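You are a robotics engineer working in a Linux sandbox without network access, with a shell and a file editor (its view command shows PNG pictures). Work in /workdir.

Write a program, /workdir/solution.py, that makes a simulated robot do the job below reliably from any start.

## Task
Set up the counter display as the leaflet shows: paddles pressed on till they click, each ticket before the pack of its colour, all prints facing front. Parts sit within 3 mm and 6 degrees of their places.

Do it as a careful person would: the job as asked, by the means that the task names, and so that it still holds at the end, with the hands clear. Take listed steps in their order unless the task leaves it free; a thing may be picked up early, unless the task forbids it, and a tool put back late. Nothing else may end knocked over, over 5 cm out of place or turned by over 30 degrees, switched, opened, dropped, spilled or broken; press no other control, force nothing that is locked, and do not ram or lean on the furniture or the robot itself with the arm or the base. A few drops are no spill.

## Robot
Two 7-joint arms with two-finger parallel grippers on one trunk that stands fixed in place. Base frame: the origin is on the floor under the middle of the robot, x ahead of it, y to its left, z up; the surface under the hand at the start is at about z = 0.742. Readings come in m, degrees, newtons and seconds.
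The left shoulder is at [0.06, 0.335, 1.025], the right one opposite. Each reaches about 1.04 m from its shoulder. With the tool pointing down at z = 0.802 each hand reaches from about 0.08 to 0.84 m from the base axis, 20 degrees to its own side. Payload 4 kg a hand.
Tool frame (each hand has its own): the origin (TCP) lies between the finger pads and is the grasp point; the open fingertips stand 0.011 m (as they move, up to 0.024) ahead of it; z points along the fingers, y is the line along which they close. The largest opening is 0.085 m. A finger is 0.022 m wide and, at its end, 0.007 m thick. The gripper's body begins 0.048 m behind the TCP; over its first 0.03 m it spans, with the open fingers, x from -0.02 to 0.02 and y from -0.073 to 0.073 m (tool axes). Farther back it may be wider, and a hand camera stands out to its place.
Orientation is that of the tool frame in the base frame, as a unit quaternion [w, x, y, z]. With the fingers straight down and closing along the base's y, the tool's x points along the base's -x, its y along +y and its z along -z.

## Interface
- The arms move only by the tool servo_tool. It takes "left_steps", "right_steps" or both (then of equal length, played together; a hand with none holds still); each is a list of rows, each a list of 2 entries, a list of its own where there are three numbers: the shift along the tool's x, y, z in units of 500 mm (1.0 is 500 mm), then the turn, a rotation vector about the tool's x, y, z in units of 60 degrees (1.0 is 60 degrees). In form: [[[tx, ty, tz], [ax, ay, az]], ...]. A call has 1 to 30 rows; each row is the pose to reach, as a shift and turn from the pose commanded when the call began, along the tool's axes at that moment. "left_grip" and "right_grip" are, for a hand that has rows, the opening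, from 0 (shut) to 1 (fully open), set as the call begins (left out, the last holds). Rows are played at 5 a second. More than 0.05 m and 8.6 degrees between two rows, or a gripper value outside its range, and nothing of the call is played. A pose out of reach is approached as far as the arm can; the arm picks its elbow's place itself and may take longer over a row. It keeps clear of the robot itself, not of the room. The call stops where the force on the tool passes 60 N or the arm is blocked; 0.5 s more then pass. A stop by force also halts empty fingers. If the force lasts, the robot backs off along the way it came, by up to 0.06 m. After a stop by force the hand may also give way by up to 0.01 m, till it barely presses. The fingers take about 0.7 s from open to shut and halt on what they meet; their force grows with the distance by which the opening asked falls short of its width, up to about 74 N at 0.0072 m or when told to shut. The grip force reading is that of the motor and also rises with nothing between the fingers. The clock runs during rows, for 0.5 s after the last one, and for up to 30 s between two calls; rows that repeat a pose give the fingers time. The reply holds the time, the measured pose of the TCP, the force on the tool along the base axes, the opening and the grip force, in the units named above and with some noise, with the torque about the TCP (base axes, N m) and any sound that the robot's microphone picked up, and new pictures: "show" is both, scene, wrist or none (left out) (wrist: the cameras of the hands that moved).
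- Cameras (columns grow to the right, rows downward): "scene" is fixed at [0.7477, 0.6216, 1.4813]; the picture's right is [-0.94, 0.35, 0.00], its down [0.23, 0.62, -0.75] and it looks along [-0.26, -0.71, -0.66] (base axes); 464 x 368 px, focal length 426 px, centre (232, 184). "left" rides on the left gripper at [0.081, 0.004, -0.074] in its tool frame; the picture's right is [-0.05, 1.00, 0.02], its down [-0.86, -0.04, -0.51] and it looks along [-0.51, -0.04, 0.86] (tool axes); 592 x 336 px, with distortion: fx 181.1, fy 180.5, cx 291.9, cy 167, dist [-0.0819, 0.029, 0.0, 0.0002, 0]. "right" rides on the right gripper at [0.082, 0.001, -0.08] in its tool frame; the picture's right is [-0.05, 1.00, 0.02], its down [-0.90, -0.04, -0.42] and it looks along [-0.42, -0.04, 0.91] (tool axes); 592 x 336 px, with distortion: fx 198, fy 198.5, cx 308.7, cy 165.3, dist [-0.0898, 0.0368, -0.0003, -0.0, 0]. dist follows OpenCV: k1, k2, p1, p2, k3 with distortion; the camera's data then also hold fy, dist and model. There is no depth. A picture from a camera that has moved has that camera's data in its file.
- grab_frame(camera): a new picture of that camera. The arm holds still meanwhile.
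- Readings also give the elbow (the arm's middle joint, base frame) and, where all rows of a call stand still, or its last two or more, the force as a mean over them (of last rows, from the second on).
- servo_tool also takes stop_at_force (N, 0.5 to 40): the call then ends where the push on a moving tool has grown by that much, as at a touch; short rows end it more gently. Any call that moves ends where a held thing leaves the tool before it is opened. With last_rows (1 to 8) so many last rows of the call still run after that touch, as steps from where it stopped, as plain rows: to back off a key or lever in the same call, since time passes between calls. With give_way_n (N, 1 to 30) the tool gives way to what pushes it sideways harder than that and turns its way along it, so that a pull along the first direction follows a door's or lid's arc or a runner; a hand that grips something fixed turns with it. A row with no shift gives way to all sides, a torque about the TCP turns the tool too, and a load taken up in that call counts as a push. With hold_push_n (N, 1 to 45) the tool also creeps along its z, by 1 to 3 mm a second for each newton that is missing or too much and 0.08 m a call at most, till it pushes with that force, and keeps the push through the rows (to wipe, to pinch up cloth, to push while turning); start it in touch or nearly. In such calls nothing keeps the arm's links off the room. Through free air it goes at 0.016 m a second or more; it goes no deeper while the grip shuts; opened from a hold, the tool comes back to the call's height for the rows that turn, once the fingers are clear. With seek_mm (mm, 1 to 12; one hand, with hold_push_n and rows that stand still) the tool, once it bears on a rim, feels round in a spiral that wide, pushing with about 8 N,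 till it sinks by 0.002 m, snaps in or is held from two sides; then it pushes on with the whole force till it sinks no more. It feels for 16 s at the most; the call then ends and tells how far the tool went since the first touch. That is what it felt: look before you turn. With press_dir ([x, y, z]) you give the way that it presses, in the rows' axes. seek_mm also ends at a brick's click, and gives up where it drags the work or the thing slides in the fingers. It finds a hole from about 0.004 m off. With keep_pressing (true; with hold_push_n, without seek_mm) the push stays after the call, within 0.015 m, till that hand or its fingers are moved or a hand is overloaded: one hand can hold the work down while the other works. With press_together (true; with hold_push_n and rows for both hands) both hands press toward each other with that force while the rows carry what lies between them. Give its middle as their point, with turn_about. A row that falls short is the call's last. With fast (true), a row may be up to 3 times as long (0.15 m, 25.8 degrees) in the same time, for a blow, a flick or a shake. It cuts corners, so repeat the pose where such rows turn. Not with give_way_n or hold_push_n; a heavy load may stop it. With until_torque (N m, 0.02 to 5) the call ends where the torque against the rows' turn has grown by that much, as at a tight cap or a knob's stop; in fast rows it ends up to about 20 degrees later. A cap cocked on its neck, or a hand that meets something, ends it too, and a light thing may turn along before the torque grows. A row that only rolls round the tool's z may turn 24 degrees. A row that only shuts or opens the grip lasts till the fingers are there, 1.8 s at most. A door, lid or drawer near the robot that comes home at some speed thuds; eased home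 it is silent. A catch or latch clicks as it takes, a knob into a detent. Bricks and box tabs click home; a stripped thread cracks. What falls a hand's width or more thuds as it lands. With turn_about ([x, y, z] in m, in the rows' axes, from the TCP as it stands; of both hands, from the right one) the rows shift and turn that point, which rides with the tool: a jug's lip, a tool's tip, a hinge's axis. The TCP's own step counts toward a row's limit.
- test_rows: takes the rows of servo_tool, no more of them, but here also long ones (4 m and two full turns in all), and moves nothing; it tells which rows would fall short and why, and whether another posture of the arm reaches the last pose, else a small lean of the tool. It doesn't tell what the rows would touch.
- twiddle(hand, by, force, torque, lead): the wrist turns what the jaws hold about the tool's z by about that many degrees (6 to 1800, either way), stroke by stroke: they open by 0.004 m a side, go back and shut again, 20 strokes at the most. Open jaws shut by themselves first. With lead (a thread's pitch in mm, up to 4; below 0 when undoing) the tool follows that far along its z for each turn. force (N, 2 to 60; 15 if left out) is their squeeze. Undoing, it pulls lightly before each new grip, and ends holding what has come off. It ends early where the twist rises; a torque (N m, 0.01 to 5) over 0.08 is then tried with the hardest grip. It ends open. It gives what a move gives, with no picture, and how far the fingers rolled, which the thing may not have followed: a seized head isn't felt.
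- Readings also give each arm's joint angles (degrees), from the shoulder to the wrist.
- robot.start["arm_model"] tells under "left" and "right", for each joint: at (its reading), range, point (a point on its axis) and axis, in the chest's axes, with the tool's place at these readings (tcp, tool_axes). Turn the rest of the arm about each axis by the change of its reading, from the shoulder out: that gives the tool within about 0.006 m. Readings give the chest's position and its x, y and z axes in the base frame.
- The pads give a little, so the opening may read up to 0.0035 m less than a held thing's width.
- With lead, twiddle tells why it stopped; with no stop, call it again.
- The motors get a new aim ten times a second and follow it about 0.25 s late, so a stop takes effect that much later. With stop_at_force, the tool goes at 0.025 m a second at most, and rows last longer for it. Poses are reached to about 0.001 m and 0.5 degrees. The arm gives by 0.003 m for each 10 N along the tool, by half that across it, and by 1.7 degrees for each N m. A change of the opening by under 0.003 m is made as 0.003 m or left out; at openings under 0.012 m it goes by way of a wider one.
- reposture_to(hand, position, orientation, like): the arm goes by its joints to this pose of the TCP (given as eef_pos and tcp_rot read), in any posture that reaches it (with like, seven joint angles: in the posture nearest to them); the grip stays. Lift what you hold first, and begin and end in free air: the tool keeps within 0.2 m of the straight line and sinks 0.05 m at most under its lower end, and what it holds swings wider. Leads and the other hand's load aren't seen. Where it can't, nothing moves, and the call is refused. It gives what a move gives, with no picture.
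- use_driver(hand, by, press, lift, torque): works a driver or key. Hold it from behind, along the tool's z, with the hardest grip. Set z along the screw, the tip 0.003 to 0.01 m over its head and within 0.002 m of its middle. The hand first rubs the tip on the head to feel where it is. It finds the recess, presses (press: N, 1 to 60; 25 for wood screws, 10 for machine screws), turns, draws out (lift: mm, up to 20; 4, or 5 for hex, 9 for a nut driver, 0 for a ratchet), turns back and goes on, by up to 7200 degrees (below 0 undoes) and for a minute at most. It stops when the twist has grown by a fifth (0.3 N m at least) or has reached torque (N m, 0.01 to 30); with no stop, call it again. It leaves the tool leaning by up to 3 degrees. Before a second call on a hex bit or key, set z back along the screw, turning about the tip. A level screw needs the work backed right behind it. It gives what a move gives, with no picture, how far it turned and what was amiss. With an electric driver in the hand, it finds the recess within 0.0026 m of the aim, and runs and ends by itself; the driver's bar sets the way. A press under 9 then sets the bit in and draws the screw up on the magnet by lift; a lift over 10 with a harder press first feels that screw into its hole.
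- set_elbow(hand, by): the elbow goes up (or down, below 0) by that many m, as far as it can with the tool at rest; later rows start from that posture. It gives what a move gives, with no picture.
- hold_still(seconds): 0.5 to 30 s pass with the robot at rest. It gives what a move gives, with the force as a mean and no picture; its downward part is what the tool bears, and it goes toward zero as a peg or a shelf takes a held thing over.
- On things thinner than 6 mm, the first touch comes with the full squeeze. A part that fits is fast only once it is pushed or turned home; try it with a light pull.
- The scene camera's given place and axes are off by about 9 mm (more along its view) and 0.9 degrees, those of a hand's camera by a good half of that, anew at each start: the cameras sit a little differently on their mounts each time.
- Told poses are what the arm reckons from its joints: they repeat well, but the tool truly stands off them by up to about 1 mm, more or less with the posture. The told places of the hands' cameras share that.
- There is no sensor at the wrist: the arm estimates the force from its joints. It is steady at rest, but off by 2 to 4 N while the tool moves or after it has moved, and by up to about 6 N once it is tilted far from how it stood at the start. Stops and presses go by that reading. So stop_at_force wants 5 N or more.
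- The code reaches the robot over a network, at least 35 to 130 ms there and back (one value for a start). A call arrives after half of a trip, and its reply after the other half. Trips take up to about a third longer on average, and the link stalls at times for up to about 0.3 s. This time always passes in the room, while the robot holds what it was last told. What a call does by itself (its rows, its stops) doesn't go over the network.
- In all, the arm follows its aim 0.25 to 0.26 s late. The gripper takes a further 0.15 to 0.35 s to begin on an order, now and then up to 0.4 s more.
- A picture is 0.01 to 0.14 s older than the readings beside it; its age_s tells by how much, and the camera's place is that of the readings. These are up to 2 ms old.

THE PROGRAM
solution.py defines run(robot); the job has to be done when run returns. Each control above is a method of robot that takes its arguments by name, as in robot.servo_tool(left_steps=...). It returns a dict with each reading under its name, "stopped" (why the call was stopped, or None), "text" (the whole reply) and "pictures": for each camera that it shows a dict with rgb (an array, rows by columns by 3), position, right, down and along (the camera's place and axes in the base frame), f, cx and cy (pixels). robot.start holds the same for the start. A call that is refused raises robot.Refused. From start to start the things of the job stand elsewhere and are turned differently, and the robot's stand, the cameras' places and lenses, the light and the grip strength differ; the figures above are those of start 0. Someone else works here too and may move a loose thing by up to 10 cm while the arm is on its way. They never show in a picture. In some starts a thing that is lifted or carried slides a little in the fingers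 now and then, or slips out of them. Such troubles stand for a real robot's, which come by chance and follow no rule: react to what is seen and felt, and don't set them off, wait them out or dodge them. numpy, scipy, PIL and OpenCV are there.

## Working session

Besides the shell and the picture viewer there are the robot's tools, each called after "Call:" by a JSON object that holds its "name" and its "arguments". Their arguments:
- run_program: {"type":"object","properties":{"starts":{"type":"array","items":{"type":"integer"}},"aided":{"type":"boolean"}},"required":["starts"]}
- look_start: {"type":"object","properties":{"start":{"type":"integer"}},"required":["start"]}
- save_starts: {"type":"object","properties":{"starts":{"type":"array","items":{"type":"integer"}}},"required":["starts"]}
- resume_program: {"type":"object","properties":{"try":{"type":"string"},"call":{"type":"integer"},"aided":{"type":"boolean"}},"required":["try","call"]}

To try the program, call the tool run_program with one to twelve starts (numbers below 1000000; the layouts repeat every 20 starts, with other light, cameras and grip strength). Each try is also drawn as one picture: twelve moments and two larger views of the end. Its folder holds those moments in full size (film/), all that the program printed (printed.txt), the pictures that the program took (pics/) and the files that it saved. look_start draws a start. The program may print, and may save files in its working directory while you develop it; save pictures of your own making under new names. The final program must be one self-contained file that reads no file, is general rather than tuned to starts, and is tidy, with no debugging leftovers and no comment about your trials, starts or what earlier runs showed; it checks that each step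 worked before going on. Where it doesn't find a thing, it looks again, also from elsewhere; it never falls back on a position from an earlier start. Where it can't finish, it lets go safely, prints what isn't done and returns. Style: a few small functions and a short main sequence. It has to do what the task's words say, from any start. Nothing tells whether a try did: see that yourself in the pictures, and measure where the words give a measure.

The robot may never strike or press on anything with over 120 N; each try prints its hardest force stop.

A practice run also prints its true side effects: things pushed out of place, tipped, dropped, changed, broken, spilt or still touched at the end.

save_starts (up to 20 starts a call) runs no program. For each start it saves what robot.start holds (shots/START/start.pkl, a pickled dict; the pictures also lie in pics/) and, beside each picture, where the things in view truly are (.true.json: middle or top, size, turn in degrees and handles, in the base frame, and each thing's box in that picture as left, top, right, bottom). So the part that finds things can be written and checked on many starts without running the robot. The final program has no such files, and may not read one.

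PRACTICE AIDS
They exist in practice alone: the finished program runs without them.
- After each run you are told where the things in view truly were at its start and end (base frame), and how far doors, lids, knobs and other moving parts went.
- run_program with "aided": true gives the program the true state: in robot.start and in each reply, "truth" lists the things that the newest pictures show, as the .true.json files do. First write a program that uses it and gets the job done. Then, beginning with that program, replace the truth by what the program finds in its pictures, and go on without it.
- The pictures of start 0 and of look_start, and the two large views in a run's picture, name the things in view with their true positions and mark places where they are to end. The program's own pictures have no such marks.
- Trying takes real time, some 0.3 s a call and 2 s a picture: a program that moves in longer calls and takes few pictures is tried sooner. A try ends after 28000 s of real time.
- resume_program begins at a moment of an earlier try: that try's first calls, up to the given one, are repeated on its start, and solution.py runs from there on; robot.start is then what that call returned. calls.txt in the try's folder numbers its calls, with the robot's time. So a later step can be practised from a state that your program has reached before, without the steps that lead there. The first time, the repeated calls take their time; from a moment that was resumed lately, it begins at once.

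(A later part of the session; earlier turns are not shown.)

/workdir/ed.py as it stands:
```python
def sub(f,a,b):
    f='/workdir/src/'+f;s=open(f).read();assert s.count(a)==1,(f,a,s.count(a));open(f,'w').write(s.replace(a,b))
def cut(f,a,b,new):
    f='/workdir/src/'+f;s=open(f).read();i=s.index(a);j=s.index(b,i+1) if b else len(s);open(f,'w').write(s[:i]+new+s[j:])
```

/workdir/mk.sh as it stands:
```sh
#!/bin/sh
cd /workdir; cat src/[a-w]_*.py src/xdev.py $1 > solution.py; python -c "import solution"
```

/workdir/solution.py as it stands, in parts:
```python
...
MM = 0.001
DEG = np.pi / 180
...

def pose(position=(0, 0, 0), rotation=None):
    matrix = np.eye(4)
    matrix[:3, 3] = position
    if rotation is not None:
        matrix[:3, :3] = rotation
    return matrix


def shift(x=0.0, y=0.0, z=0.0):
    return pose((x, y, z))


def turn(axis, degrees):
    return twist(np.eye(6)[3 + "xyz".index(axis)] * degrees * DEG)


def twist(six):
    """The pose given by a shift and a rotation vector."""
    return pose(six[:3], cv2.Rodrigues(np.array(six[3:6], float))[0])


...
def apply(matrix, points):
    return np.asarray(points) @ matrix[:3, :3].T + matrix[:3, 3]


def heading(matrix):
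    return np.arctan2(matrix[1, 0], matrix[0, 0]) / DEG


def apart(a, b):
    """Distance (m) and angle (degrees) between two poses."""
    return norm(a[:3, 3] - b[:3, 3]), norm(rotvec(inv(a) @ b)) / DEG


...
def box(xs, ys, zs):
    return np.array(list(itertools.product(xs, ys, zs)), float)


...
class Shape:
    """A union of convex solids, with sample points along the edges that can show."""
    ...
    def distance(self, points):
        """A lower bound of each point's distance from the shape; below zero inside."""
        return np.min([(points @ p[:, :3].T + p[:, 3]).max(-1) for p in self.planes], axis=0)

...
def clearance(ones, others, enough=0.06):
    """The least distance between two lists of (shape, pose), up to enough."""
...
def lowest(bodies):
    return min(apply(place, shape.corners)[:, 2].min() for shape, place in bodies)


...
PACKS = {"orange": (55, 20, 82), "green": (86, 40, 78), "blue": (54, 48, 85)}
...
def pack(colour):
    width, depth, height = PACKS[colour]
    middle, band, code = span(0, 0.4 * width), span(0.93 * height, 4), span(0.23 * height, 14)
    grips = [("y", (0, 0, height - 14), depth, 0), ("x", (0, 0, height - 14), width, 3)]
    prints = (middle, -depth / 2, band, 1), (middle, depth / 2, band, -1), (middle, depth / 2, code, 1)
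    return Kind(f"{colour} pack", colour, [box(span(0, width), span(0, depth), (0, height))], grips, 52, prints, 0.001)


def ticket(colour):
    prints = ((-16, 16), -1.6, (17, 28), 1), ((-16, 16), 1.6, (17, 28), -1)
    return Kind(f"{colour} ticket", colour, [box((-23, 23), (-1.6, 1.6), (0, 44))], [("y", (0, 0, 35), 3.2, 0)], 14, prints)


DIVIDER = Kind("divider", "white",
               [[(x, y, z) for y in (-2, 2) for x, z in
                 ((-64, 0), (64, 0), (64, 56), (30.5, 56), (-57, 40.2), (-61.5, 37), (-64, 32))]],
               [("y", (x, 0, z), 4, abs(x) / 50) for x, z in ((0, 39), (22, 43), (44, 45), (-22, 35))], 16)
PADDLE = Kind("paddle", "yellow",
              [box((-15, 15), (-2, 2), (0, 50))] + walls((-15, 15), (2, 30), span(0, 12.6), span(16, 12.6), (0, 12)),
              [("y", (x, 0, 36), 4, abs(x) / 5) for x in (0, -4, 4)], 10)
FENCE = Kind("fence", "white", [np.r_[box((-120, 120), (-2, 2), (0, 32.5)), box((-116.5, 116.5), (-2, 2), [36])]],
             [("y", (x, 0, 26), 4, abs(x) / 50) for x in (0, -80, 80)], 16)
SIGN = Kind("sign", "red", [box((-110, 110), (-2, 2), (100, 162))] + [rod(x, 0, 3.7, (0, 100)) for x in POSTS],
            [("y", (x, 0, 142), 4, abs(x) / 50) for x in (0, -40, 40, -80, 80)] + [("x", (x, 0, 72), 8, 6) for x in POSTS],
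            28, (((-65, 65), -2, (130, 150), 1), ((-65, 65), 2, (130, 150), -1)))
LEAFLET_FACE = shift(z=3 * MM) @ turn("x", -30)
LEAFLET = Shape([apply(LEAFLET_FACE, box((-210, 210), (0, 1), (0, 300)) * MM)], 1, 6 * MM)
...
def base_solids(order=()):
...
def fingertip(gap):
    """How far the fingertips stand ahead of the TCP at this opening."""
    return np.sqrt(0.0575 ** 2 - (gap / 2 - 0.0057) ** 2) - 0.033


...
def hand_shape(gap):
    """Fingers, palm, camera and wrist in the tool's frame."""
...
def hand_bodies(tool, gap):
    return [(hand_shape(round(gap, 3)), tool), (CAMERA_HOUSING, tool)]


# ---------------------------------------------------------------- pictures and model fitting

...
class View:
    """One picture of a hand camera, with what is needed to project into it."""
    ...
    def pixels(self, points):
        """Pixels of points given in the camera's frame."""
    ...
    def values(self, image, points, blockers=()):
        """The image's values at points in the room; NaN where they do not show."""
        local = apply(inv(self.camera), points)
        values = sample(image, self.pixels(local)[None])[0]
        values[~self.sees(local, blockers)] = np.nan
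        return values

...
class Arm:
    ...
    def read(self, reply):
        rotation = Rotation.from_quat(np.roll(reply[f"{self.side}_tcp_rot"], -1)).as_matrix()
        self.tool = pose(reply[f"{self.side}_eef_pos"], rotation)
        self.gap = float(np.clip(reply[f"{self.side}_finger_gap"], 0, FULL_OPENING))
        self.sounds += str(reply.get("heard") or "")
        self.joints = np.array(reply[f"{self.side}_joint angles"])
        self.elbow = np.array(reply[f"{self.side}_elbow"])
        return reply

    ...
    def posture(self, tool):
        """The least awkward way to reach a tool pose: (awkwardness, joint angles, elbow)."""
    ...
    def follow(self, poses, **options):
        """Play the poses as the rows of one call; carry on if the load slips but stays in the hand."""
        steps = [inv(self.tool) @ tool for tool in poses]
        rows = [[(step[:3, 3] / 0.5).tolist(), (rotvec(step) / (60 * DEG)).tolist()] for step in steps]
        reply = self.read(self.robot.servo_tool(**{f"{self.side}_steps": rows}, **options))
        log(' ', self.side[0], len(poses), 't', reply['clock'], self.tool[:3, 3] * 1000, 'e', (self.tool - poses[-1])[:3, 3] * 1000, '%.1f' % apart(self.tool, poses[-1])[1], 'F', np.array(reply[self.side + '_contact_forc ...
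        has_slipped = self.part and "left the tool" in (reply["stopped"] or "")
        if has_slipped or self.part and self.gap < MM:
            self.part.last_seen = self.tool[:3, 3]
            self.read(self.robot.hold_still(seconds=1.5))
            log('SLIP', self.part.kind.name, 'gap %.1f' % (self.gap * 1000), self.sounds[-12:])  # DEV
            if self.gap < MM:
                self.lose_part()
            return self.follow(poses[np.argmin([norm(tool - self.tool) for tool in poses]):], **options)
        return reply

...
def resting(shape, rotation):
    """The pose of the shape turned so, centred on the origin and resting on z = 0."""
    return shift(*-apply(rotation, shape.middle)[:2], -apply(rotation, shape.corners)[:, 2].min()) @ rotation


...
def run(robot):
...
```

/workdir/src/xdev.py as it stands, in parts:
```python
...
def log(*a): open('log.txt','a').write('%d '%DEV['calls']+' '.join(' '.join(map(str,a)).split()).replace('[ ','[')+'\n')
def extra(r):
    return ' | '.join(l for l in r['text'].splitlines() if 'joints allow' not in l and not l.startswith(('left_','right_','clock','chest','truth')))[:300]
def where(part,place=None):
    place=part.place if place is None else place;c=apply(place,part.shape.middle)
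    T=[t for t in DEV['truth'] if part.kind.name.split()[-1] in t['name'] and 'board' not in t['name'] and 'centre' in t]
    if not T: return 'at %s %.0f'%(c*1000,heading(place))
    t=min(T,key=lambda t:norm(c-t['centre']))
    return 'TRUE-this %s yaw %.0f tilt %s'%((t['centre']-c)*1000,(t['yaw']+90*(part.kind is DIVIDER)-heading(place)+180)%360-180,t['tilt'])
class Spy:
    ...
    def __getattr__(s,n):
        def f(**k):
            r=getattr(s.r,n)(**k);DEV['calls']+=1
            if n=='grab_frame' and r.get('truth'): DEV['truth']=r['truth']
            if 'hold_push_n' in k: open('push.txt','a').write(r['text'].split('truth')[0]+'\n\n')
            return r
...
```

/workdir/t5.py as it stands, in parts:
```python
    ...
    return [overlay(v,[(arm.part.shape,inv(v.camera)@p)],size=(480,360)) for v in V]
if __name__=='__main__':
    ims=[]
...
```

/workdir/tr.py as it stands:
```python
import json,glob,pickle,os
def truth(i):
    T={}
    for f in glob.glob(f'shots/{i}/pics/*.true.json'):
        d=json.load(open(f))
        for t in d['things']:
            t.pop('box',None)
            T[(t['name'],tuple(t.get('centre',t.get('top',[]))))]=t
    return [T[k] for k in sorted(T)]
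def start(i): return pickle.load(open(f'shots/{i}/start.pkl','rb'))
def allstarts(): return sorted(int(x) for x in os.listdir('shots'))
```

Call:
{"name": "run_program", "arguments": {"starts": [0,1,3,4,6,7,9,10], "aided": true}}

```text
start 0: the program crashed; ended at 15 s after 6 calls; force stops 0; side effects: none; picture: runs/013_start0/film.png
truly, at the start (base frame, m): divider middle [0.589, 0.237, 0.776], turned 65.0 degrees; divider middle [0.59, 0.207, 0.776], turned 68.0 degrees; divider middle [0.575, 0.17, 0.776], turned 68.0 degrees; divider middle [0.56, 0.132, 0.776], turned 68.0 degrees; cell pack middle [0.514, -0.48, 0.789], turned 143.0 degrees; orange ticket middle [0.364, -0.496, 0.771], turned 75.0 degrees; tea light pack middle [0.504, -0.375, 0.787], turned 48.0 degrees; green ticket middle [0.456, -0.351, 0.771], turned 85.0 degrees; night bulb pack middle [0.45, -0.546, 0.79], turned -176.0 degrees; blue ticket middle [0.407, -0.398, 0.771], turned 64.0 degrees; front fence middle [0.7, 0.098, 0.767], turned 68.0 degrees; header sign middle [0.594, -0.497, 0.827], turned -113.0 degrees; paddle middle [0.503, 0.09, 0.773], turned -92.0 degrees; paddle middle [0.547, 0.082, 0.773], turned -12.0 degrees; paddle middle [0.617, 0.046, 0.773], turned -53.0 degrees; divider board middle [0.612, 0.133, 0.751], turned -112.0 degrees
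truly, at the end (base frame, m): divider middle [0.589, 0.237, 0.776], turned 65.0 degrees; divider middle [0.59, 0.207, 0.776], turned 68.0 degrees; divider middle [0.575, 0.17, 0.776], turned 68.0 degrees; divider middle [0.56, 0.132, 0.776], turned 68.0 degrees; cell pack middle [0.514, -0.48, 0.789], turned 143.0 degrees; orange ticket middle [0.364, -0.496, 0.771], turned 75.0 degrees; tea light pack middle [0.504, -0.375, 0.787], turned 48.0 degrees; green ticket middle [0.456, -0.351, 0.771], turned 85.0 degrees; night bulb pack middle [0.45, -0.546, 0.79], turned -176.0 degrees; blue ticket middle [0.407, -0.398, 0.771], turned 64.0 degrees; front fence middle [0.7, 0.098, 0.767], turned 68.0 degrees; header sign middle [0.594, -0.497, 0.827], turned -113.0 degrees; paddle middle [0.503, 0.09, 0.773], turned -92.0 degrees; paddle middle [0.547, 0.082, 0.773], turned -12.0 degrees; paddle middle [0.617, 0.046, 0.773], turned -53.0 degrees; display base middle [0.559, -0.149, 0.761], turned -110.0 degrees
Traceback (most recent call last):
  File "solution.py", line 1329, in run
    for step in get_ready(bench):
                ~~~~~~~~~^^^^^^^
  File "solution.py", line 1003, in get_ready
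    seen += base_views(bench, arm)
            ~~~~~~~~~~^^^^^^^^^^^^
  File "solution.py", line 921, in base_views
    view = arm.look()
  File "solution.py", line 1363, in look
    with open('views.pkl','ab') as f: pickle.dump(dict(call=DEV['calls'],side=s.side,lens={k:x for k,x in v.lens.items() if k!='rgb'},base=b.base,scale=b.scale,leaflet=b.leaflet,parts=[(p.kind.name,p.place,p.seat,p.last_seen) for p in b.parts],arms={a.side:dict(tool=a.tool,aim=a.aim,gap=a.gap,elbow=a.elbow,joints=a.joints,mount=a.mount,mount_error=a.mount_error,grey=a.grey,held=a.held,part=a.part and b.parts.index(a.part)) for a in b.arms},truth=DEV['truth']),f)
                                                                                                                                                                                                                                                                                      ^^^^^
AttributeError: 'Arm' object has no attribute 'aim'

start 1: the program crashed; ended at 16 s after 6 calls; force stops 0; side effects: none; picture: runs/013_start1/film.png
truly, at the start (base frame, m): divider middle [0.507, 0.211, 0.776], turned 106.0 degrees; divider middle [0.518, 0.192, 0.776], turned 107.0 degrees; divider middle [0.523, 0.144, 0.776], turned 107.0 degrees; divider middle [0.541, 0.118, 0.776], turned 108.0 degrees; cell pack middle [0.545, -0.488, 0.788], turned 109.0 degrees; orange ticket middle [0.437, -0.411, 0.77], turned 106.0 degrees; tea light pack middle [0.545, -0.398, 0.786], turned -85.0 degrees; green ticket middle [0.491, -0.564, 0.77], turned 105.0 degrees; night bulb pack middle [0.579, -0.568, 0.789], turned 34.0 degrees; blue ticket middle [0.447, -0.481, 0.77], turned 109.0 degrees; front fence middle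 [0.668, 0.178, 0.766], turned 108.0 degrees; header sign middle [0.657, -0.455, 0.825], turned -79.0 degrees; paddle middle [0.52, 0.053, 0.773], turned -46.0 degrees; paddle middle [0.544, 0.024, 0.764], turned -35.0 degrees; paddle middle [0.624, 0.07, 0.773], turned -75.0 degrees; divider board middle [0.58, 0.15, 0.751], turned -72.0 degrees
truly, at the end (base frame, m): divider middle [0.523, 0.144, 0.776], turned 107.0 degrees; divider middle [0.541, 0.118, 0.776], turned 108.0 degrees; cell pack middle [0.545, -0.488, 0.788], turned 109.0 degrees; orange ticket middle [0.437, -0.411, 0.77], turned 106.0 degrees; tea light pack middle [0.545, -0.398, 0.786], turned -85.0 degrees; green ticket middle [0.491, -0.564, 0.77], turned 105.0 degrees; night bulb pack middle [0.579, -0.568, 0.789], turned 34.0 degrees; blue ticket middle [0.447, -0.481, 0.77], turned 109.0 degrees; front fence middle [0.668, 0.178, 0.766], turned 108.0 degrees; header sign middle [0.657, -0.455, 0.825], turned -79.0 degrees; paddle middle [0.52, 0.053, 0.773], turned -46.0 degrees; paddle middle [0.544, 0.024, 0.764], turned -35.0 degrees; paddle middle [0.624, 0.07, 0.773], turned -75.0 degrees; display base middle [0.586, -0.164, 0.761], turned -76.0 degrees; divider board middle [0.58, 0.15, 0.751], turned -72.0 degrees; goods board middle [0.563, -0.473, 0.759], turned -79.0 degrees
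Traceback (most recent call last):
  File "solution.py", line 1329, in run
    for step in get_ready(bench):
                ~~~~~~~~~^^^^^^^
  File "solution.py", line 1003, in get_ready
    seen += base_views(bench, arm)
            ~~~~~~~~~~^^^^^^^^^^^^
  File "solution.py", line 921, in base_views
    view = arm.look()
  File "solution.py", line 1363, in look
    with open('views.pkl','ab') as f: pickle.dump(dict(call=DEV['calls'],side=s.side,lens={k:x for k,x in v.lens.items() if k!='rgb'},base=b.base,scale=b.scale,leaflet=b.leaflet,parts=[(p.kind.name,p.place,p.seat,p.last_seen) for p in b.parts],arms={a.side:dict(tool=a.tool,aim=a.aim,gap=a.gap,elbow=a.elbow,joints=a.joints,mount=a.mount,mount_error=a.mount_error,grey=a.grey,held=a.held,part=a.part and b.parts.index(a.part)) for a in b.arms},truth=DEV['truth']),f)
                                                                                                                                                                                                                                                                                      ^^^^^
AttributeError: 'Arm' object has no attribute 'aim'

start 3: the program crashed; ended at 15 s after 6 calls; force stops 0; side effects: none; picture: runs/013_start3/film.png
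truly, at the start (base frame, m): divider middle [0.64, 0.354, 0.77], turned 75.0 degrees; divider middle [0.628, 0.302, 0.77], turned 80.0 degrees; divider middle [0.616, 0.245, 0.77], turned 75.0 degrees; divider middle [0.613, 0.213, 0.77], turned 79.0 degrees; cell pack middle [0.563, -0.386, 0.782], turned -55.0 degrees; orange ticket middle [0.49, -0.295, 0.765], turned 86.0 degrees; tea light pack middle [0.564, -0.297, 0.781], turned -130.0 degrees; green ticket middle [0.477, -0.44, 0.765], turned 72.0 degrees; night bulb pack middle [0.56, -0.481, 0.784], turned 2.0 degrees; blue ticket middle [0.477, -0.352, 0.765], turned 63.0 degrees; front fence middle [0.756, 0.219, 0.761], turned 80.0 degrees; header sign middle [0.676, -0.411, 0.82], turned -103.0 degrees; paddle middle [0.552, 0.179, 0.758], turned -80.0 degrees; paddle middle [0.621, 0.138, 0.767], turned -26.0 degrees; paddle middle [0.678, 0.172, 0.767], turned -63.0 degrees; goods board middle [0.582, -0.388, 0.753], turned -103.0 degrees
truly, at the end (base frame, m): divider middle [0.64, 0.354, 0.77], turned 75.0 degrees; divider middle [0.628, 0.302, 0.77], turned 80.0 degrees; divider middle [0.616, 0.245, 0.77], turned 75.0 degrees; divider middle [0.613, 0.213, 0.77], turned 79.0 degrees; cell pack middle [0.563, -0.386, 0.782], turned -55.0 degrees; orange ticket middle [0.49, -0.295, 0.765], turned 86.0 degrees; tea light pack middle [0.564, -0.297, 0.781], turned -130.0 degrees; green ticket middle [0.477, -0.44, 0.765], turned 72.0 degrees; night bulb pack middle [0.56, -0.481, 0.784], turned 2.0 degrees; blue ticket middle [0.477, -0.352, 0.765], turned 63.0 degrees; front fence middle [0.756, 0.219, 0.761], turned 80.0 degrees; header sign middle [0.676, -0.411, 0.82], turned -103.0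 degrees; paddle middle [0.552, 0.179, 0.758], turned -80.0 degrees; paddle middle [0.621, 0.138, 0.767], turned -26.0 degrees; paddle middle [0.678, 0.172, 0.767], turned -63.0 degrees; display base middle [0.655, -0.066, 0.755], turned -117.0 degrees
Traceback (most recent call last):
  File "solution.py", line 1329, in run
    for step in get_ready(bench):
                ~~~~~~~~~^^^^^^^
  File "solution.py", line 1003, in get_ready
    seen += base_views(bench, arm)
            ~~~~~~~~~~^^^^^^^^^^^^
  File "solution.py", line 921, in base_views
    view = arm.look()
  File "solution.py", line 1363, in look
    with open('views.pkl','ab') as f: pickle.dump(dict(call=DEV['calls'],side=s.side,lens={k:x for k,x in v.lens.items() if k!='rgb'},base=b.base,scale=b.scale,leaflet=b.leaflet,parts=[(p.kind.name,p.place,p.seat,p.last_seen) for p in b.parts],arms={a.side:dict(tool=a.tool,aim=a.aim,gap=a.gap,elbow=a.elbow,joints=a.joints,mount=a.mount,mount_error=a.mount_error,grey=a.grey,held=a.held,part=a.part and b.parts.index(a.part)) for a in b.arms},truth=DEV['truth']),f)
                                                                                                                                                                                                                                                                                      ^^^^^
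AttributeError: 'Arm' object has no attribute 'aim'

start 4: the program crashed; ended at 17 s after 6 calls; force stops 0; side effects: none; picture: runs/013_start4/film.png
truly, at the start (base frame, m): divider middle [0.492, 0.452, 0.768], turned 96.0 degrees; divider middle [0.488, 0.386, 0.768], turned 95.0 degrees; divider middle [0.517, 0.344, 0.768], turned 95.0 degrees; divider middle [0.502, 0.318, 0.768], turned 95.0 degrees; cell pack middle [0.672, -0.265, 0.781], turned -106.0 degrees; orange ticket middle [0.546, -0.217, 0.762], turned 95.0 degrees; tea light pack middle [0.633, -0.197, 0.779], turned -168.0 degrees; green ticket middle [0.551, -0.288, 0.762], turned 85.0 degrees; night bulb pack middle [0.672, -0.337, 0.783], turned 19.0 degrees; blue ticket middle [0.586, -0.348, 0.762], turned 87.0 degrees; front fence middle [0.66, 0.339, 0.759], turned 93.0 degrees; header sign middle [0.77, -0.252, 0.82], turned -84.0 degrees; paddle middle [0.458, 0.234, 0.765], turned -106.0 degrees; paddle middle [0.539, 0.242, 0.765], turned -154.0 degrees; paddle middle [0.598, 0.23, 0.756], turned -85.0 degrees; divider board middle [0.549, 0.343, 0.742], turned -85.0 degrees
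truly, at the end (base frame, m): divider middle [0.492, 0.452, 0.768], turned 96.0 degrees; divider middle [0.488, 0.386, 0.768], turned 95.0 degrees; divider middle [0.517, 0.344, 0.768], turned 95.0 degrees; divider middle [0.502, 0.318, 0.768], turned 95.0 degrees; cell pack middle [0.672, -0.265, 0.781], turned -106.0 degrees; orange ticket middle [0.546, -0.217, 0.762], turned 95.0 degrees; tea light pack middle [0.633, -0.197, 0.779], turned -168.0 degrees; green ticket middle [0.551, -0.288, 0.762], turned 85.0 degrees; night bulb pack middle [0.672, -0.337, 0.783], turned 19.0 degrees; blue ticket middle [0.586, -0.348, 0.762], turned 87.0 degrees; front fence middle [0.66, 0.339, 0.759], turned 93.0 degrees; header sign middle [0.77, -0.252, 0.82], turned -84.0 degrees; paddle middle [0.458, 0.234, 0.765], turned -106.0 degrees; paddle middle [0.539, 0.242, 0.765], turned -154.0 degrees; paddle middle [0.598, 0.23, 0.756], turned -85.0 degrees; display base middle [0.614, 0.042, 0.753], turned -77.0 degrees
Traceback (most recent call last):
  File "solution.py", line 1329, in run
    for step in get_ready(bench):
                ~~~~~~~~~^^^^^^^
  File "solution.py", line 1003, in get_ready
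    seen += base_views(bench, arm)
            ~~~~~~~~~~^^^^^^^^^^^^
  File "solution.py", line 921, in base_views
    view = arm.look()
  File "solution.py", line 1363, in look
    with open('views.pkl','ab') as f: pickle.dump(dict(call=DEV['calls'],side=s.side,lens={k:x for k,x in v.lens.items() if k!='rgb'},base=b.base,scale=b.scale,leaflet=b.leaflet,parts=[(p.kind.name,p.place,p.seat,p.last_seen) for p in b.parts],arms={a.side:dict(tool=a.tool,aim=a.aim,gap=a.gap,elbow=a.elbow,joints=a.joints,mount=a.mount,mount_error=a.mount_error,grey=a.grey,held=a.held,part=a.part and b.parts.index(a.part)) for a in b.arms},truth=DEV['truth']),f)
                                                                                                                                                                                                                                                                                      ^^^^^
AttributeError: 'Arm' object has no attribute 'aim'

start 6: the program crashed; ended at 15 s after 6 calls; force stops 0; side effects: none; picture: runs/013_start6/film.png
truly, at the start (base frame, m): divider middle [0.493, 0.464, 0.767], turned 83.0 degrees; divider middle [0.489, 0.425, 0.767], turned -97.0 degrees; divider middle [0.484, 0.386, 0.767], turned -97.0 degrees; divider middle [0.479, 0.346, 0.767], turned 83.0 degrees; cell pack middle [0.622, -0.231, 0.779], turned -112.0 degrees; orange ticket middle [0.52, -0.175, 0.761], turned 96.0 degrees; tea light pack middle [0.602, -0.17, 0.777], turned 40.0 degrees; green ticket middle [0.534, -0.263, 0.761], turned 78.0 degrees; night bulb pack middle [0.629, -0.338, 0.78], turned 29.0 degrees; blue ticket middle [0.548, -0.343, 0.761], turned 96.0 degrees; front fence middle [0.622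, 0.349, 0.757], turned 83.0 degrees; header sign middle [0.74, -0.228, 0.817], turned -84.0 degrees; paddle middle [0.422, 0.27, 0.764], turned 146.0 degrees; paddle middle [0.468, 0.267, 0.754], turned -110.0 degrees; paddle middle [0.544, 0.292, 0.764], turned -99.0 degrees; display base middle [0.577, 0.055, 0.752], turned -79.0 degrees
truly, at the end (base frame, m): divider middle [0.493, 0.464, 0.767], turned 83.0 degrees; divider middle [0.489, 0.425, 0.767], turned -97.0 degrees; divider middle [0.484, 0.386, 0.767], turned -97.0 degrees; divider middle [0.479, 0.346, 0.767], turned 83.0 degrees; cell pack middle [0.622, -0.231, 0.779], turned -112.0 degrees; orange ticket middle [0.52, -0.175, 0.761], turned 96.0 degrees; tea light pack middle [0.602, -0.17, 0.777], turned 40.0 degrees; green ticket middle [0.534, -0.263, 0.761], turned 78.0 degrees; night bulb pack middle [0.629, -0.338, 0.78], turned 29.0 degrees; blue ticket middle [0.548, -0.343, 0.761], turned 96.0 degrees; front fence middle [0.622, 0.349, 0.757], turned 83.0 degrees; header sign middle [0.74, -0.228, 0.817], turned -84.0 degrees; paddle middle [0.422, 0.27, 0.764], turned 146.0 degrees; paddle middle [0.468, 0.267, 0.754], turned -110.0 degrees; paddle middle [0.544, 0.292, 0.764], turned -99.0 degrees; display base middle [0.577, 0.055, 0.752], turned -79.0 degrees
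Traceback (most recent call last):
  File "solution.py", line 1329, in run
    for step in get_ready(bench):
                ~~~~~~~~~^^^^^^^
  File "solution.py", line 1003, in get_ready
    seen += base_views(bench, arm)
            ~~~~~~~~~~^^^^^^^^^^^^
  File "solution.py", line 921, in base_views
    view = arm.look()
  File "solution.py", line 1363, in look
    with open('views.pkl','ab') as f: pickle.dump(dict(call=DEV['calls'],side=s.side,lens={k:x for k,x in v.lens.items() if k!='rgb'},base=b.base,scale=b.scale,leaflet=b.leaflet,parts=[(p.kind.name,p.place,p.seat,p.last_seen) for p in b.parts],arms={a.side:dict(tool=a.tool,aim=a.aim,gap=a.gap,elbow=a.elbow,joints=a.joints,mount=a.mount,mount_error=a.mount_error,grey=a.grey,held=a.held,part=a.part and b.parts.index(a.part)) for a in b.arms},truth=DEV['truth']),f)
                                                                                                                                                                                                                                                                                      ^^^^^
AttributeError: 'Arm' object has no attribute 'aim'

start 7: the program crashed; ended at 15 s after 6 calls; force stops 0; side effects: none; picture: runs/013_start7/film.png
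truly, at the start (base frame, m): divider middle [0.59, 0.391, 0.778], turned 99.0 degrees; divider middle [0.607, 0.337, 0.778], turned 102.0 degrees; divider middle [0.624, 0.285, 0.778], turned 100.0 degrees; divider middle [0.637, 0.239, 0.778], turned 111.0 degrees; cell pack middle [0.719, -0.347, 0.79], turned 145.0 degrees; orange ticket middle [0.631, -0.282, 0.773], turned 95.0 degrees; tea light pack middle [0.704, -0.274, 0.788], turned -36.0 degrees; green ticket middle [0.653, -0.342, 0.773], turned 105.0 degrees; night bulb pack middle [0.746, -0.441, 0.792], turned -148.0 degrees; blue ticket middle [0.669, -0.446, 0.773], turned 110.0 degrees; front fence middle [0.755, 0.308, 0.769], turned 102.0 degrees; header sign middle [0.826, -0.322, 0.827], turned -77.0 degrees; paddle middle [0.597, 0.183, 0.766], turned 85.0 degrees; paddle middle [0.647, 0.156, 0.766], turned -89.0 degrees; paddle middle [0.687, 0.222, 0.775], turned -165.0 degrees; divider board middle [0.664, 0.289, 0.753], turned -78.0 degrees
truly, at the end (base frame, m): divider middle [0.59, 0.391, 0.778], turned 99.0 degrees; divider middle [0.607, 0.337, 0.778], turned 102.0 degrees; divider middle [0.624, 0.285, 0.778], turned 100.0 degrees; divider middle [0.637, 0.239, 0.778], turned 111.0 degrees; cell pack middle [0.719, -0.347, 0.79], turned 145.0 degrees; orange ticket middle [0.631, -0.282, 0.773], turned 95.0 degrees; tea light pack middle [0.704, -0.274, 0.788], turned -36.0 degrees; green ticket middle [0.653, -0.342, 0.773], turned 105.0 degrees; night bulb pack middle [0.746, -0.441, 0.792], turned -148.0 degrees; blue ticket middle [0.669, -0.446, 0.773], turned 110.0 degrees; front fence middle [0.755, 0.308, 0.769], turned 102.0 degrees; header sign middle [0.826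, -0.322, 0.827], turned -77.0 degrees; paddle middle [0.597, 0.183, 0.766], turned 85.0 degrees; paddle middle [0.647, 0.156, 0.766], turned -89.0 degrees; paddle middle [0.687, 0.222, 0.775], turned -165.0 degrees; display base middle [0.676, -0.011, 0.763], turned -67.0 degrees
Traceback (most recent call last):
  File "solution.py", line 1329, in run
    for step in get_ready(bench):
                ~~~~~~~~~^^^^^^^
  File "solution.py", line 1003, in get_ready
    seen += base_views(bench, arm)
            ~~~~~~~~~~^^^^^^^^^^^^
  File "solution.py", line 921, in base_views
    view = arm.look()
  File "solution.py", line 1363, in look
    with open('views.pkl','ab') as f: pickle.dump(dict(call=DEV['calls'],side=s.side,lens={k:x for k,x in v.lens.items() if k!='rgb'},base=b.base,scale=b.scale,leaflet=b.leaflet,parts=[(p.kind.name,p.place,p.seat,p.last_seen) for p in b.parts],arms={a.side:dict(tool=a.tool,aim=a.aim,gap=a.gap,elbow=a.elbow,joints=a.joints,mount=a.mount,mount_error=a.mount_error,grey=a.grey,held=a.held,part=a.part and b.parts.index(a.part)) for a in b.arms},truth=DEV['truth']),f)
                                                                                                                                                                                                                                                                                      ^^^^^
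AttributeError: 'Arm' object has no attribute 'aim'

start 9: the program crashed; ended at 16 s after 6 calls; force stops 0; side effects: none; picture: runs/013_start9/film.png
truly, at the start (base frame, m): divider middle [0.527, 0.346, 0.778], turned 63.0 degrees; divider middle [0.507, 0.289, 0.778], turned 62.0 degrees; divider middle [0.492, 0.277, 0.778], turned 63.0 degrees; divider middle [0.468, 0.264, 0.778], turned 56.0 degrees; cell pack middle [0.396, -0.358, 0.79], turned -180.0 degrees; orange ticket middle [0.337, -0.48, 0.772], turned 107.0 degrees; tea light pack middle [0.377, -0.273, 0.788], turned 18.0 degrees; green ticket middle [0.356, -0.391, 0.772], turned 106.0 degrees; night bulb pack middle [0.449, -0.442, 0.791], turned 65.0 degrees; blue ticket middle [0.305, -0.34, 0.772], turned 109.0 degrees; front fence middle [0.607, 0.197, 0.769], turned 63.0 degrees; header sign middle [0.519, -0.349, 0.827], turned -77.0 degrees; paddle middle [0.396, 0.199, 0.775], turned 156.0 degrees; paddle middle [0.459, 0.203, 0.775], turned -135.0 degrees; paddle middle [0.516, 0.162, 0.775], turned 121.0 degrees; divider board middle [0.525, 0.238, 0.753], turned -117.0 degrees
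truly, at the end (base frame, m): divider middle [0.527, 0.346, 0.778], turned 63.0 degrees; divider middle [0.507, 0.289, 0.778], turned 62.0 degrees; divider middle [0.492, 0.277, 0.778], turned 63.0 degrees; divider middle [0.468, 0.264, 0.778], turned 56.0 degrees; cell pack middle [0.396, -0.358, 0.79], turned -180.0 degrees; orange ticket middle [0.337, -0.48, 0.772], turned 107.0 degrees; tea light pack middle [0.377, -0.273, 0.788], turned 18.0 degrees; green ticket middle [0.356, -0.391, 0.772], turned 106.0 degrees; night bulb pack middle [0.449, -0.442, 0.791], turned 65.0 degrees; blue ticket middle [0.305, -0.34, 0.772], turned 109.0 degrees; front fence middle [0.607, 0.197, 0.769], turned 63.0 degrees; header sign middle [0.519, -0.349, 0.827], turned -77.0 degrees; paddle middle [0.396, 0.199, 0.775], turned 156.0 degrees; paddle middle [0.459, 0.203, 0.775], turned -135.0 degrees; paddle middle [0.516, 0.162, 0.775], turned 121.0 degrees; display base middle [0.489, -0.067, 0.763], turned -98.0 degrees
Traceback (most recent call last):
  File "solution.py", line 1329, in run
    for step in get_ready(bench):
                ~~~~~~~~~^^^^^^^
  File "solution.py", line 1003, in get_ready
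    seen += base_views(bench, arm)
            ~~~~~~~~~~^^^^^^^^^^^^
  File "solution.py", line 921, in base_views
    view = arm.look()
  File "solution.py", line 1363, in look
    with open('views.pkl','ab') as f: pickle.dump(dict(call=DEV['calls'],side=s.side,lens={k:x for k,x in v.lens.items() if k!='rgb'},base=b.base,scale=b.scale,leaflet=b.leaflet,parts=[(p.kind.name,p.place,p.seat,p.last_seen) for p in b.parts],arms={a.side:dict(tool=a.tool,aim=a.aim,gap=a.gap,elbow=a.elbow,joints=a.joints,mount=a.mount,mount_error=a.mount_error,grey=a.grey,held=a.held,part=a.part and b.parts.index(a.part)) for a in b.arms},truth=DEV['truth']),f)
                                                                                                                                                                                                                                                                                      ^^^^^
AttributeError: 'Arm' object has no attribute 'aim'

start 10: the program crashed; ended at 39 s after 9 calls; force stops 0; side effects: none; picture: runs/013_start10/film.png
truly, at the start (base frame, m): divider middle [0.618, 0.252, 0.766], turned 103.0 degrees; divider middle [0.624, 0.231, 0.766], turned 99.0 degrees; divider middle [0.634, 0.192, 0.766], turned 109.0 degrees; divider middle [0.642, 0.124, 0.766], turned 100.0 degrees; cell pack middle [0.645, -0.435, 0.778], turned 29.0 degrees; orange ticket middle [0.538, -0.472, 0.76], turned 64.0 degrees; tea light pack middle [0.652, -0.379, 0.776], turned 36.0 degrees; green ticket middle [0.598, -0.363, 0.76], turned 78.0 degrees; night bulb pack middle [0.606, -0.529, 0.779], turned -31.0 degrees; blue ticket middle [0.549, -0.413, 0.76], turned -103.0 degrees; front fence middle [0.777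, 0.188, 0.756], turned 103.0 degrees; header sign middle [0.753, -0.48, 0.815], turned -107.0 degrees; paddle middle [0.617, 0.045, 0.754], turned -114.0 degrees; paddle middle [0.673, 0.078, 0.763], turned -66.0 degrees; paddle middle [0.741, 0.075, 0.763], turned 141.0 degrees; goods board middle [0.659, -0.452, 0.749], turned -107.0 degrees
truly, at the end (base frame, m): divider middle [0.618, 0.252, 0.766], turned 103.0 degrees; divider middle [0.624, 0.231, 0.766], turned 99.0 degrees; divider middle [0.634, 0.192, 0.766], turned 109.0 degrees; divider middle [0.642, 0.124, 0.766], turned 100.0 degrees; cell pack middle [0.645, -0.435, 0.778], turned 29.0 degrees; orange ticket middle [0.538, -0.472, 0.76], turned 64.0 degrees; tea light pack middle [0.652, -0.379, 0.776], turned 36.0 degrees; green ticket middle [0.598, -0.363, 0.76], turned 78.0 degrees; night bulb pack middle [0.606, -0.529, 0.779], turned -31.0 degrees; blue ticket middle [0.549, -0.413, 0.76], turned -103.0 degrees; front fence middle [0.777, 0.188, 0.756], turned 103.0 degrees; header sign middle [0.753, -0.48, 0.815], turned -107.0 degrees; paddle middle [0.617, 0.045, 0.754], turned -114.0 degrees; paddle middle [0.673, 0.078, 0.763], turned -66.0 degrees; paddle middle [0.741, 0.075, 0.763], turned 141.0 degrees; display base middle [0.68, -0.122, 0.751], turned -78.0 degrees
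Traceback (most recent call last):
  File "solution.py", line 1329, in run
    for step in get_ready(bench):
                ~~~~~~~~~^^^^^^^
  File "solution.py", line 1003, in get_ready
    seen += base_views(bench, arm)
            ~~~~~~~~~~^^^^^^^^^^^^
  File "solution.py", line 921, in base_views
    view = arm.look()
  File "solution.py", line 1363, in look
    with open('views.pkl','ab') as f: pickle.dump(dict(call=DEV['calls'],side=s.side,lens={k:x for k,x in v.lens.items() if k!='rgb'},base=b.base,scale=b.scale,leaflet=b.leaflet,parts=[(p.kind.name,p.place,p.seat,p.last_seen) for p in b.parts],arms={a.side:dict(tool=a.tool,aim=a.aim,gap=a.gap,elbow=a.elbow,joints=a.joints,mount=a.mount,mount_error=a.mount_error,grey=a.grey,held=a.held,part=a.part and b.parts.index(a.part)) for a in b.arms},truth=DEV['truth']),f)
                                                                                                                                                                                                                                                                                      ^^^^^
AttributeError: 'Arm' object has no attribute 'aim'
```

```bash
cd /workdir && python - <<'E'
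from ed import *
sub('xdev.py','aim=a.aim,','')
E
cat > mock.py <<'E'
"""offline mock: python mock.py START [drop:NAME:rx:ry:yaw:x:y ...]  (x,y mm in base frame)"""
import sys,os,pickle,types,time
os.environ['OMP_NUM_THREADS']='1'
from tr import truth,start
import solution as S
from solution import *
COL=dict(white=(190,190,185),yellow=(200,170,30),orange=(215,110,40),green=(50,150,85),blue=(40,90,190),red=(180,35,30))
NAMES={'cell pack':pack('orange'),'tea light pack':pack('green'),'night bulb pack':pack('blue'),'orange ticket':ticket('orange'),'green ticket':ticket('green'),'blue ticket':ticket('blue'),'header sign':SIGN,'divider':DIVIDER,'front fence':FENCE,'paddle':PADDLE}
O=types.SimpleNamespace
class Mock:
    class Refused(Exception): pass
    def __init__(s,n,drops):
        s.start=st=start(n);T=truth(n);s.t=0;s.drops=drops;s.sc=sc=[t['size'][0]/240 for t in T if t['name']=='front fence'][0];s.parts=[];s.rays={}
        s.arms={k:Arm(s,k) for k in('left','right')};s.hold={};s.lens={k:dict(st['pictures'][k]) for k in s.arms}
        for t in T:
            if t['name'] in NAMES:
                k=NAMES[t['name']];sh=Shape(k.solids,sc);P=shift(*t['centre'])@turn('z',t['yaw']+90*(k is DIVIDER))@turn('y',90*(t['tilt']>45))@shift(*-sh.middle)
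                pr=[box(xs,(y*1.001,y+np.sign(y)*.1),zs) for xs,y,zs,p in k.prints if p>0]
                s.parts.append(O(name=t['name'],kind=k,shape=sh,T=P,draw=[(sh,COL[k.colour])]+([(Shape(pr,sc),(225,225,225))] if pr else [])))
        z=min(lowest([(p.shape,p.T)]) for p in s.parts);s.table=z-8*sc
        for p in s.parts: p.T=shift(z=z-lowest([(p.shape,p.T)]))@p.T
        t=[t for t in T if t['name']=='display base'];t=t[0] if t else dict(centre=np.mean([p.T[:3,3] for p in s.parts],0)-(0,.02,0),yaw=-100)
        s.base=shift(*t['centre'][:2],s.table+11.5*sc)@turn('z',t['yaw']);so=base_solids(('orange','green','blue'));s.bs=Shape(so,sc)
        L=shift(s.base[0,3]+.26,s.base[1,3]-.03,s.table)@turn('z',-95)
        s.fixed=[(Shape(so[:1]+so[19:],sc),s.base,(70,75,80)),(Shape(so[1:19],sc),s.base,(125,135,142)),(LEAFLET,L,(235,235,235))]
        s.fixed+=[(Shape([apply(LEAFLET_FACE,box((108+30*i,130+30*i),(-.5,0),(40,60))*MM)],1),L,COL[c]) for i,c in enumerate(PACKS)]
        for side in(0,1):
            c=np.array([p.T[:2,3] for p in s.parts if bool(p.kind.prints)==side]);c=(c.max(0)+c.min(0))/2;s.fixed.append((Shape([box((-135,135),(-135,135),(0,8))],sc),shift(*c,s.table),(110,115,120)))
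        for k in s.arms: st['pictures'][k]=s.render(k)
    def render(s,k):
        a=s.arms[k];L=s.lens[k];cam=a.tool@a.mount;v=View(a,L);Q=2
        if k not in s.rays:
            g=(np.stack(np.meshgrid(np.arange(592*Q),np.arange(336*Q)),-1)-.5)/Q
            u=(g-(L['cx'],L['cy']))/(L['f'],L['fy']);x=u.copy()
            for _ in range(12): r2=np.minimum((x*x).sum(-1,keepdims=True),2.2);x=u/(1+r2*(L['dist'][0]+r2*L['dist'][1]))
            s.rays[k]=np.dstack([x,np.ones(x.shape[:2])]).astype('f4')
        R=s.rays[k];dz=R@cam[2,:3].astype('f4');depth=np.where(dz<0,(s.table-cam[2,3])/np.minimum(dz,-1e-6),9).astype('f4');im=np.empty(R.shape,'f4');im[:]=(150,135,110)
        for sh,P,c in s.fixed+[(sh,p.T,c) for p in s.parts for sh,c in p.draw]+[(hand_shape(round(b.gap,3)),b.tool,(35,35,35)) for b in s.arms.values()]:
            rel=inv(cam)@P;I=inv(rel)
            for sol,pl in zip(sh.solids,sh.planes):
                q=apply(rel,sol)
                if q[:,2].max()<.02: continue
                px=v.pixels(q)*Q;lo=np.clip(px.min(0)-12,0,(592*Q,336*Q)).astype(int);hi=np.clip(px.max(0)+12,0,(592*Q,336*Q)).astype(int)
                if (hi<=lo).any(): continue
                w=np.s_[lo[1]:hi[1],lo[0]:hi[0]];rate=np.tensordot((pl[:,:3]@I[:3,:3]).astype('f4'),R[w],(1,2))+1e-9;t=-(pl[:,:3]@I[:3,3]+pl[:,3]).astype('f4')[:,None,None]/rate
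                tin=np.where(rate<0,t,0);t0=tin.max(0);hit=(t0>0)&(t0<np.where(rate>0,t,9).min(0))&(t0<depth[w])
                depth[w][hit]=t0[hit];im[w][hit]=(.68+.32*(pl[:,:3]@P[:3,:3].T@(-.35,.25,.9)))[tin[:,hit].argmax(0)][:,None]*c
        im=cv2.resize(im,(592,336),interpolation=cv2.INTER_AREA)
        return {**L,'rgb':np.clip(im+np.random.normal(0,1.5,im.shape),0,255).astype('u1'),'position':cam[:3,3],'right':cam[:3,0],'down':cam[:3,1],'along':cam[:3,2]}
    def reply(s,**k):
        r=dict(clock=round(s.t,1),stopped=None,text='');r.update(k);r['text']=str(r['stopped'] or '')
        for n,a in s.arms.items():
            c,j,e=a.posture(a.tool)
            if j is not None: a.joints,a.elbow=j,e
            r.update({n+'_eef_pos':a.tool[:3,3].copy(),n+'_tcp_rot':np.roll(Rotation.from_matrix(a.tool[:3,:3]).as_quat(),1),n+'_finger_gap':a.gap,n+'_grip_force':0,n+'_contact_force':[0,0,0],n+'_joint angles':a.joints,n+'_elbow':a.elbow})
        return r
    def grab_frame(s,camera): return dict(pictures={camera:s.render(camera)},truth=[dict(name=p.name,centre=apply(p.T,p.shape.middle),yaw=heading(p.T)-90*(p.kind is DIVIDER),tilt=round(np.arccos(np.clip(p.T[2,2],-1,1))/DEG)) for p in s.parts])
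    def hold_still(s,seconds): s.t+=seconds;return s.reply()
    def go(s,n,T):
        a=s.arms[n];a.tool=T
        if n in s.hold: p,h=s.hold[n];p.T=T@h
        held=[p for p,_ in s.hold.values()];me=hand_bodies(T,a.gap);o=s.arms['left' if n=='right' else 'right']
        for name,sh,P in [(p.name,p.shape,p.T) for p in s.parts if not any(p is q for q in held)]+[('base',s.bs,s.base),('leaflet',LEAFLET,s.fixed[2][1])]+[('hand',*b) for b in hand_bodies(o.tool,o.gap)]:
            d=clearance(me+([(s.hold[n][0].shape,s.hold[n][0].T)] if n in s.hold and name!='hand' else []),[(sh,P)],.001)
            if d<-.0015: S.log('MOCKHIT',n,name,'%.1f'%(d*1000))
        if lowest(me)<s.table-.002: S.log('MOCKHIT table')
    def reposture_to(s,hand,position,orientation,like=None): s.t+=5;s.go(hand,pose(position,Rotation.from_quat(np.roll(orientation,-1)).as_matrix()));return s.reply()
    def servo_tool(s,**k):
        n='left' if 'left_steps' in k else 'right';a=s.arms[n];rows=k[n+'_steps'];T0=a.tool;s.t+=.5+.2*len(rows)
        P=[T0@twist(np.r_[np.multiply(t,.5),np.multiply(r,60*DEG)]) for t,r in rows]
        if not 0<len(rows)<=30 or any(apart(x,y)[0]>.05 or apart(x,y)[1]>8.6 for x,y in zip([T0]+P,P)): raise s.Refused('rows')
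        if n+'_grip' in k:
            g=k[n+'_grip']*.085
            if g>a.gap: s.hold.pop(n,None)
            else:
                pad=apply(T0,box(np.arange(-10,11,2),np.arange(-a.gap/2,a.gap/2,.0002)/MM,fingertip(g)/MM-np.arange(0,36,1.5))*MM)
                for p in s.parts:
                    if norm(p.T[:3,3]-T0[:3,3])>.25: continue
                    y=apply(inv(T0),pad[p.shape.distance(apply(inv(p.T),pad))<0])[:,1]
                    if len(y) and np.ptp(y)+.0003>g: g=np.ptp(y);s.hold[n]=p,shift(y=-(y.max()+y.min())/2)@inv(T0)@p.T;break
            a.gap=g
        for T in P:
            s.go(n,T)
            for d in s.drops:
                if n in s.hold and d[0] in s.hold[n][0].name and lowest([(s.hold[n][0].shape,s.hold[n][0].T)])>s.table+.06:
                    p,_=s.hold.pop(n);s.drops.remove(d);rx,ry,yaw,x,y,z=map(float,d[1:]);p.T=s.base@shift(x*MM,y*MM,z*s.sc)@turn('z',yaw)@resting(p.shape,turn('x',rx)@turn('y',ry))
                    a.gap*='pack' in p.name;return s.reply(stopped='the held thing left the tool')
        return s.reply(**({'heard':'snap'} if k.get('hold_push_n',0)>20 else {}))
if __name__=='__main__':
    n=int(sys.argv[1]);m=Mock(n,[a.split(':') for a in sys.argv[2:]]);d=f'/tmp/mock{n}';os.system(f'rm -rf {d};mkdir {d}');os.chdir(d);t=time.time()
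    S.run(m);print('sim %.0f s, cpu %.0f s'%(m.t,time.time()-t),'hits',open('log.txt').read().count('MOCKHIT'))
    print('; '.join('%s %s %.0f'%(p.name[:9],((inv(m.base)@p.T)[:3,3]/m.sc).round().astype(int),heading(inv(m.base)@p.T)) for p in m.parts))
E
./mk.sh; timeout 550 python mock.py 1 2>&1 | tail -8 | cut -c1-700; grep -E 'MOCKHIT|TROUBLE|NOT' /tmp/mock1/log.txt | head
```

```text
sim 859 s, cpu 139 s hits 13
blue tick [ 80 -92  -1] 0; cell pack [-80 -37  -1] -0; divider [112   5  -1] 90; divider [48  5 -1] 90; divider [-112    5   -1] 90; divider [-48   5  -1] 90; front fen [  0 -66  -1] 0; green tic [  0 -92  -1] 0; header si [ 0 87 -1] -0; night bul [ 80 -23  -1] 0; orange ti [-80 -92  -1] 0; paddle [ 0 -4 -1] 0; paddle [80  4 -1] 0; paddle [-80 -24  -1] -0; tea light [  0 -27  -1] 0
266 MOCKHIT right paddle -1.6
629 MOCKHIT right base -3.4
629 MOCKHIT right base -4.9
629 MOCKHIT right base -4.9
629 MOCKHIT right base -4.9
629 MOCKHIT right base -4.9
629 MOCKHIT right base -4.9
629 MOCKHIT right base -4.9
629 MOCKHIT right base -4.9
629 MOCKHIT right base -4.9
```

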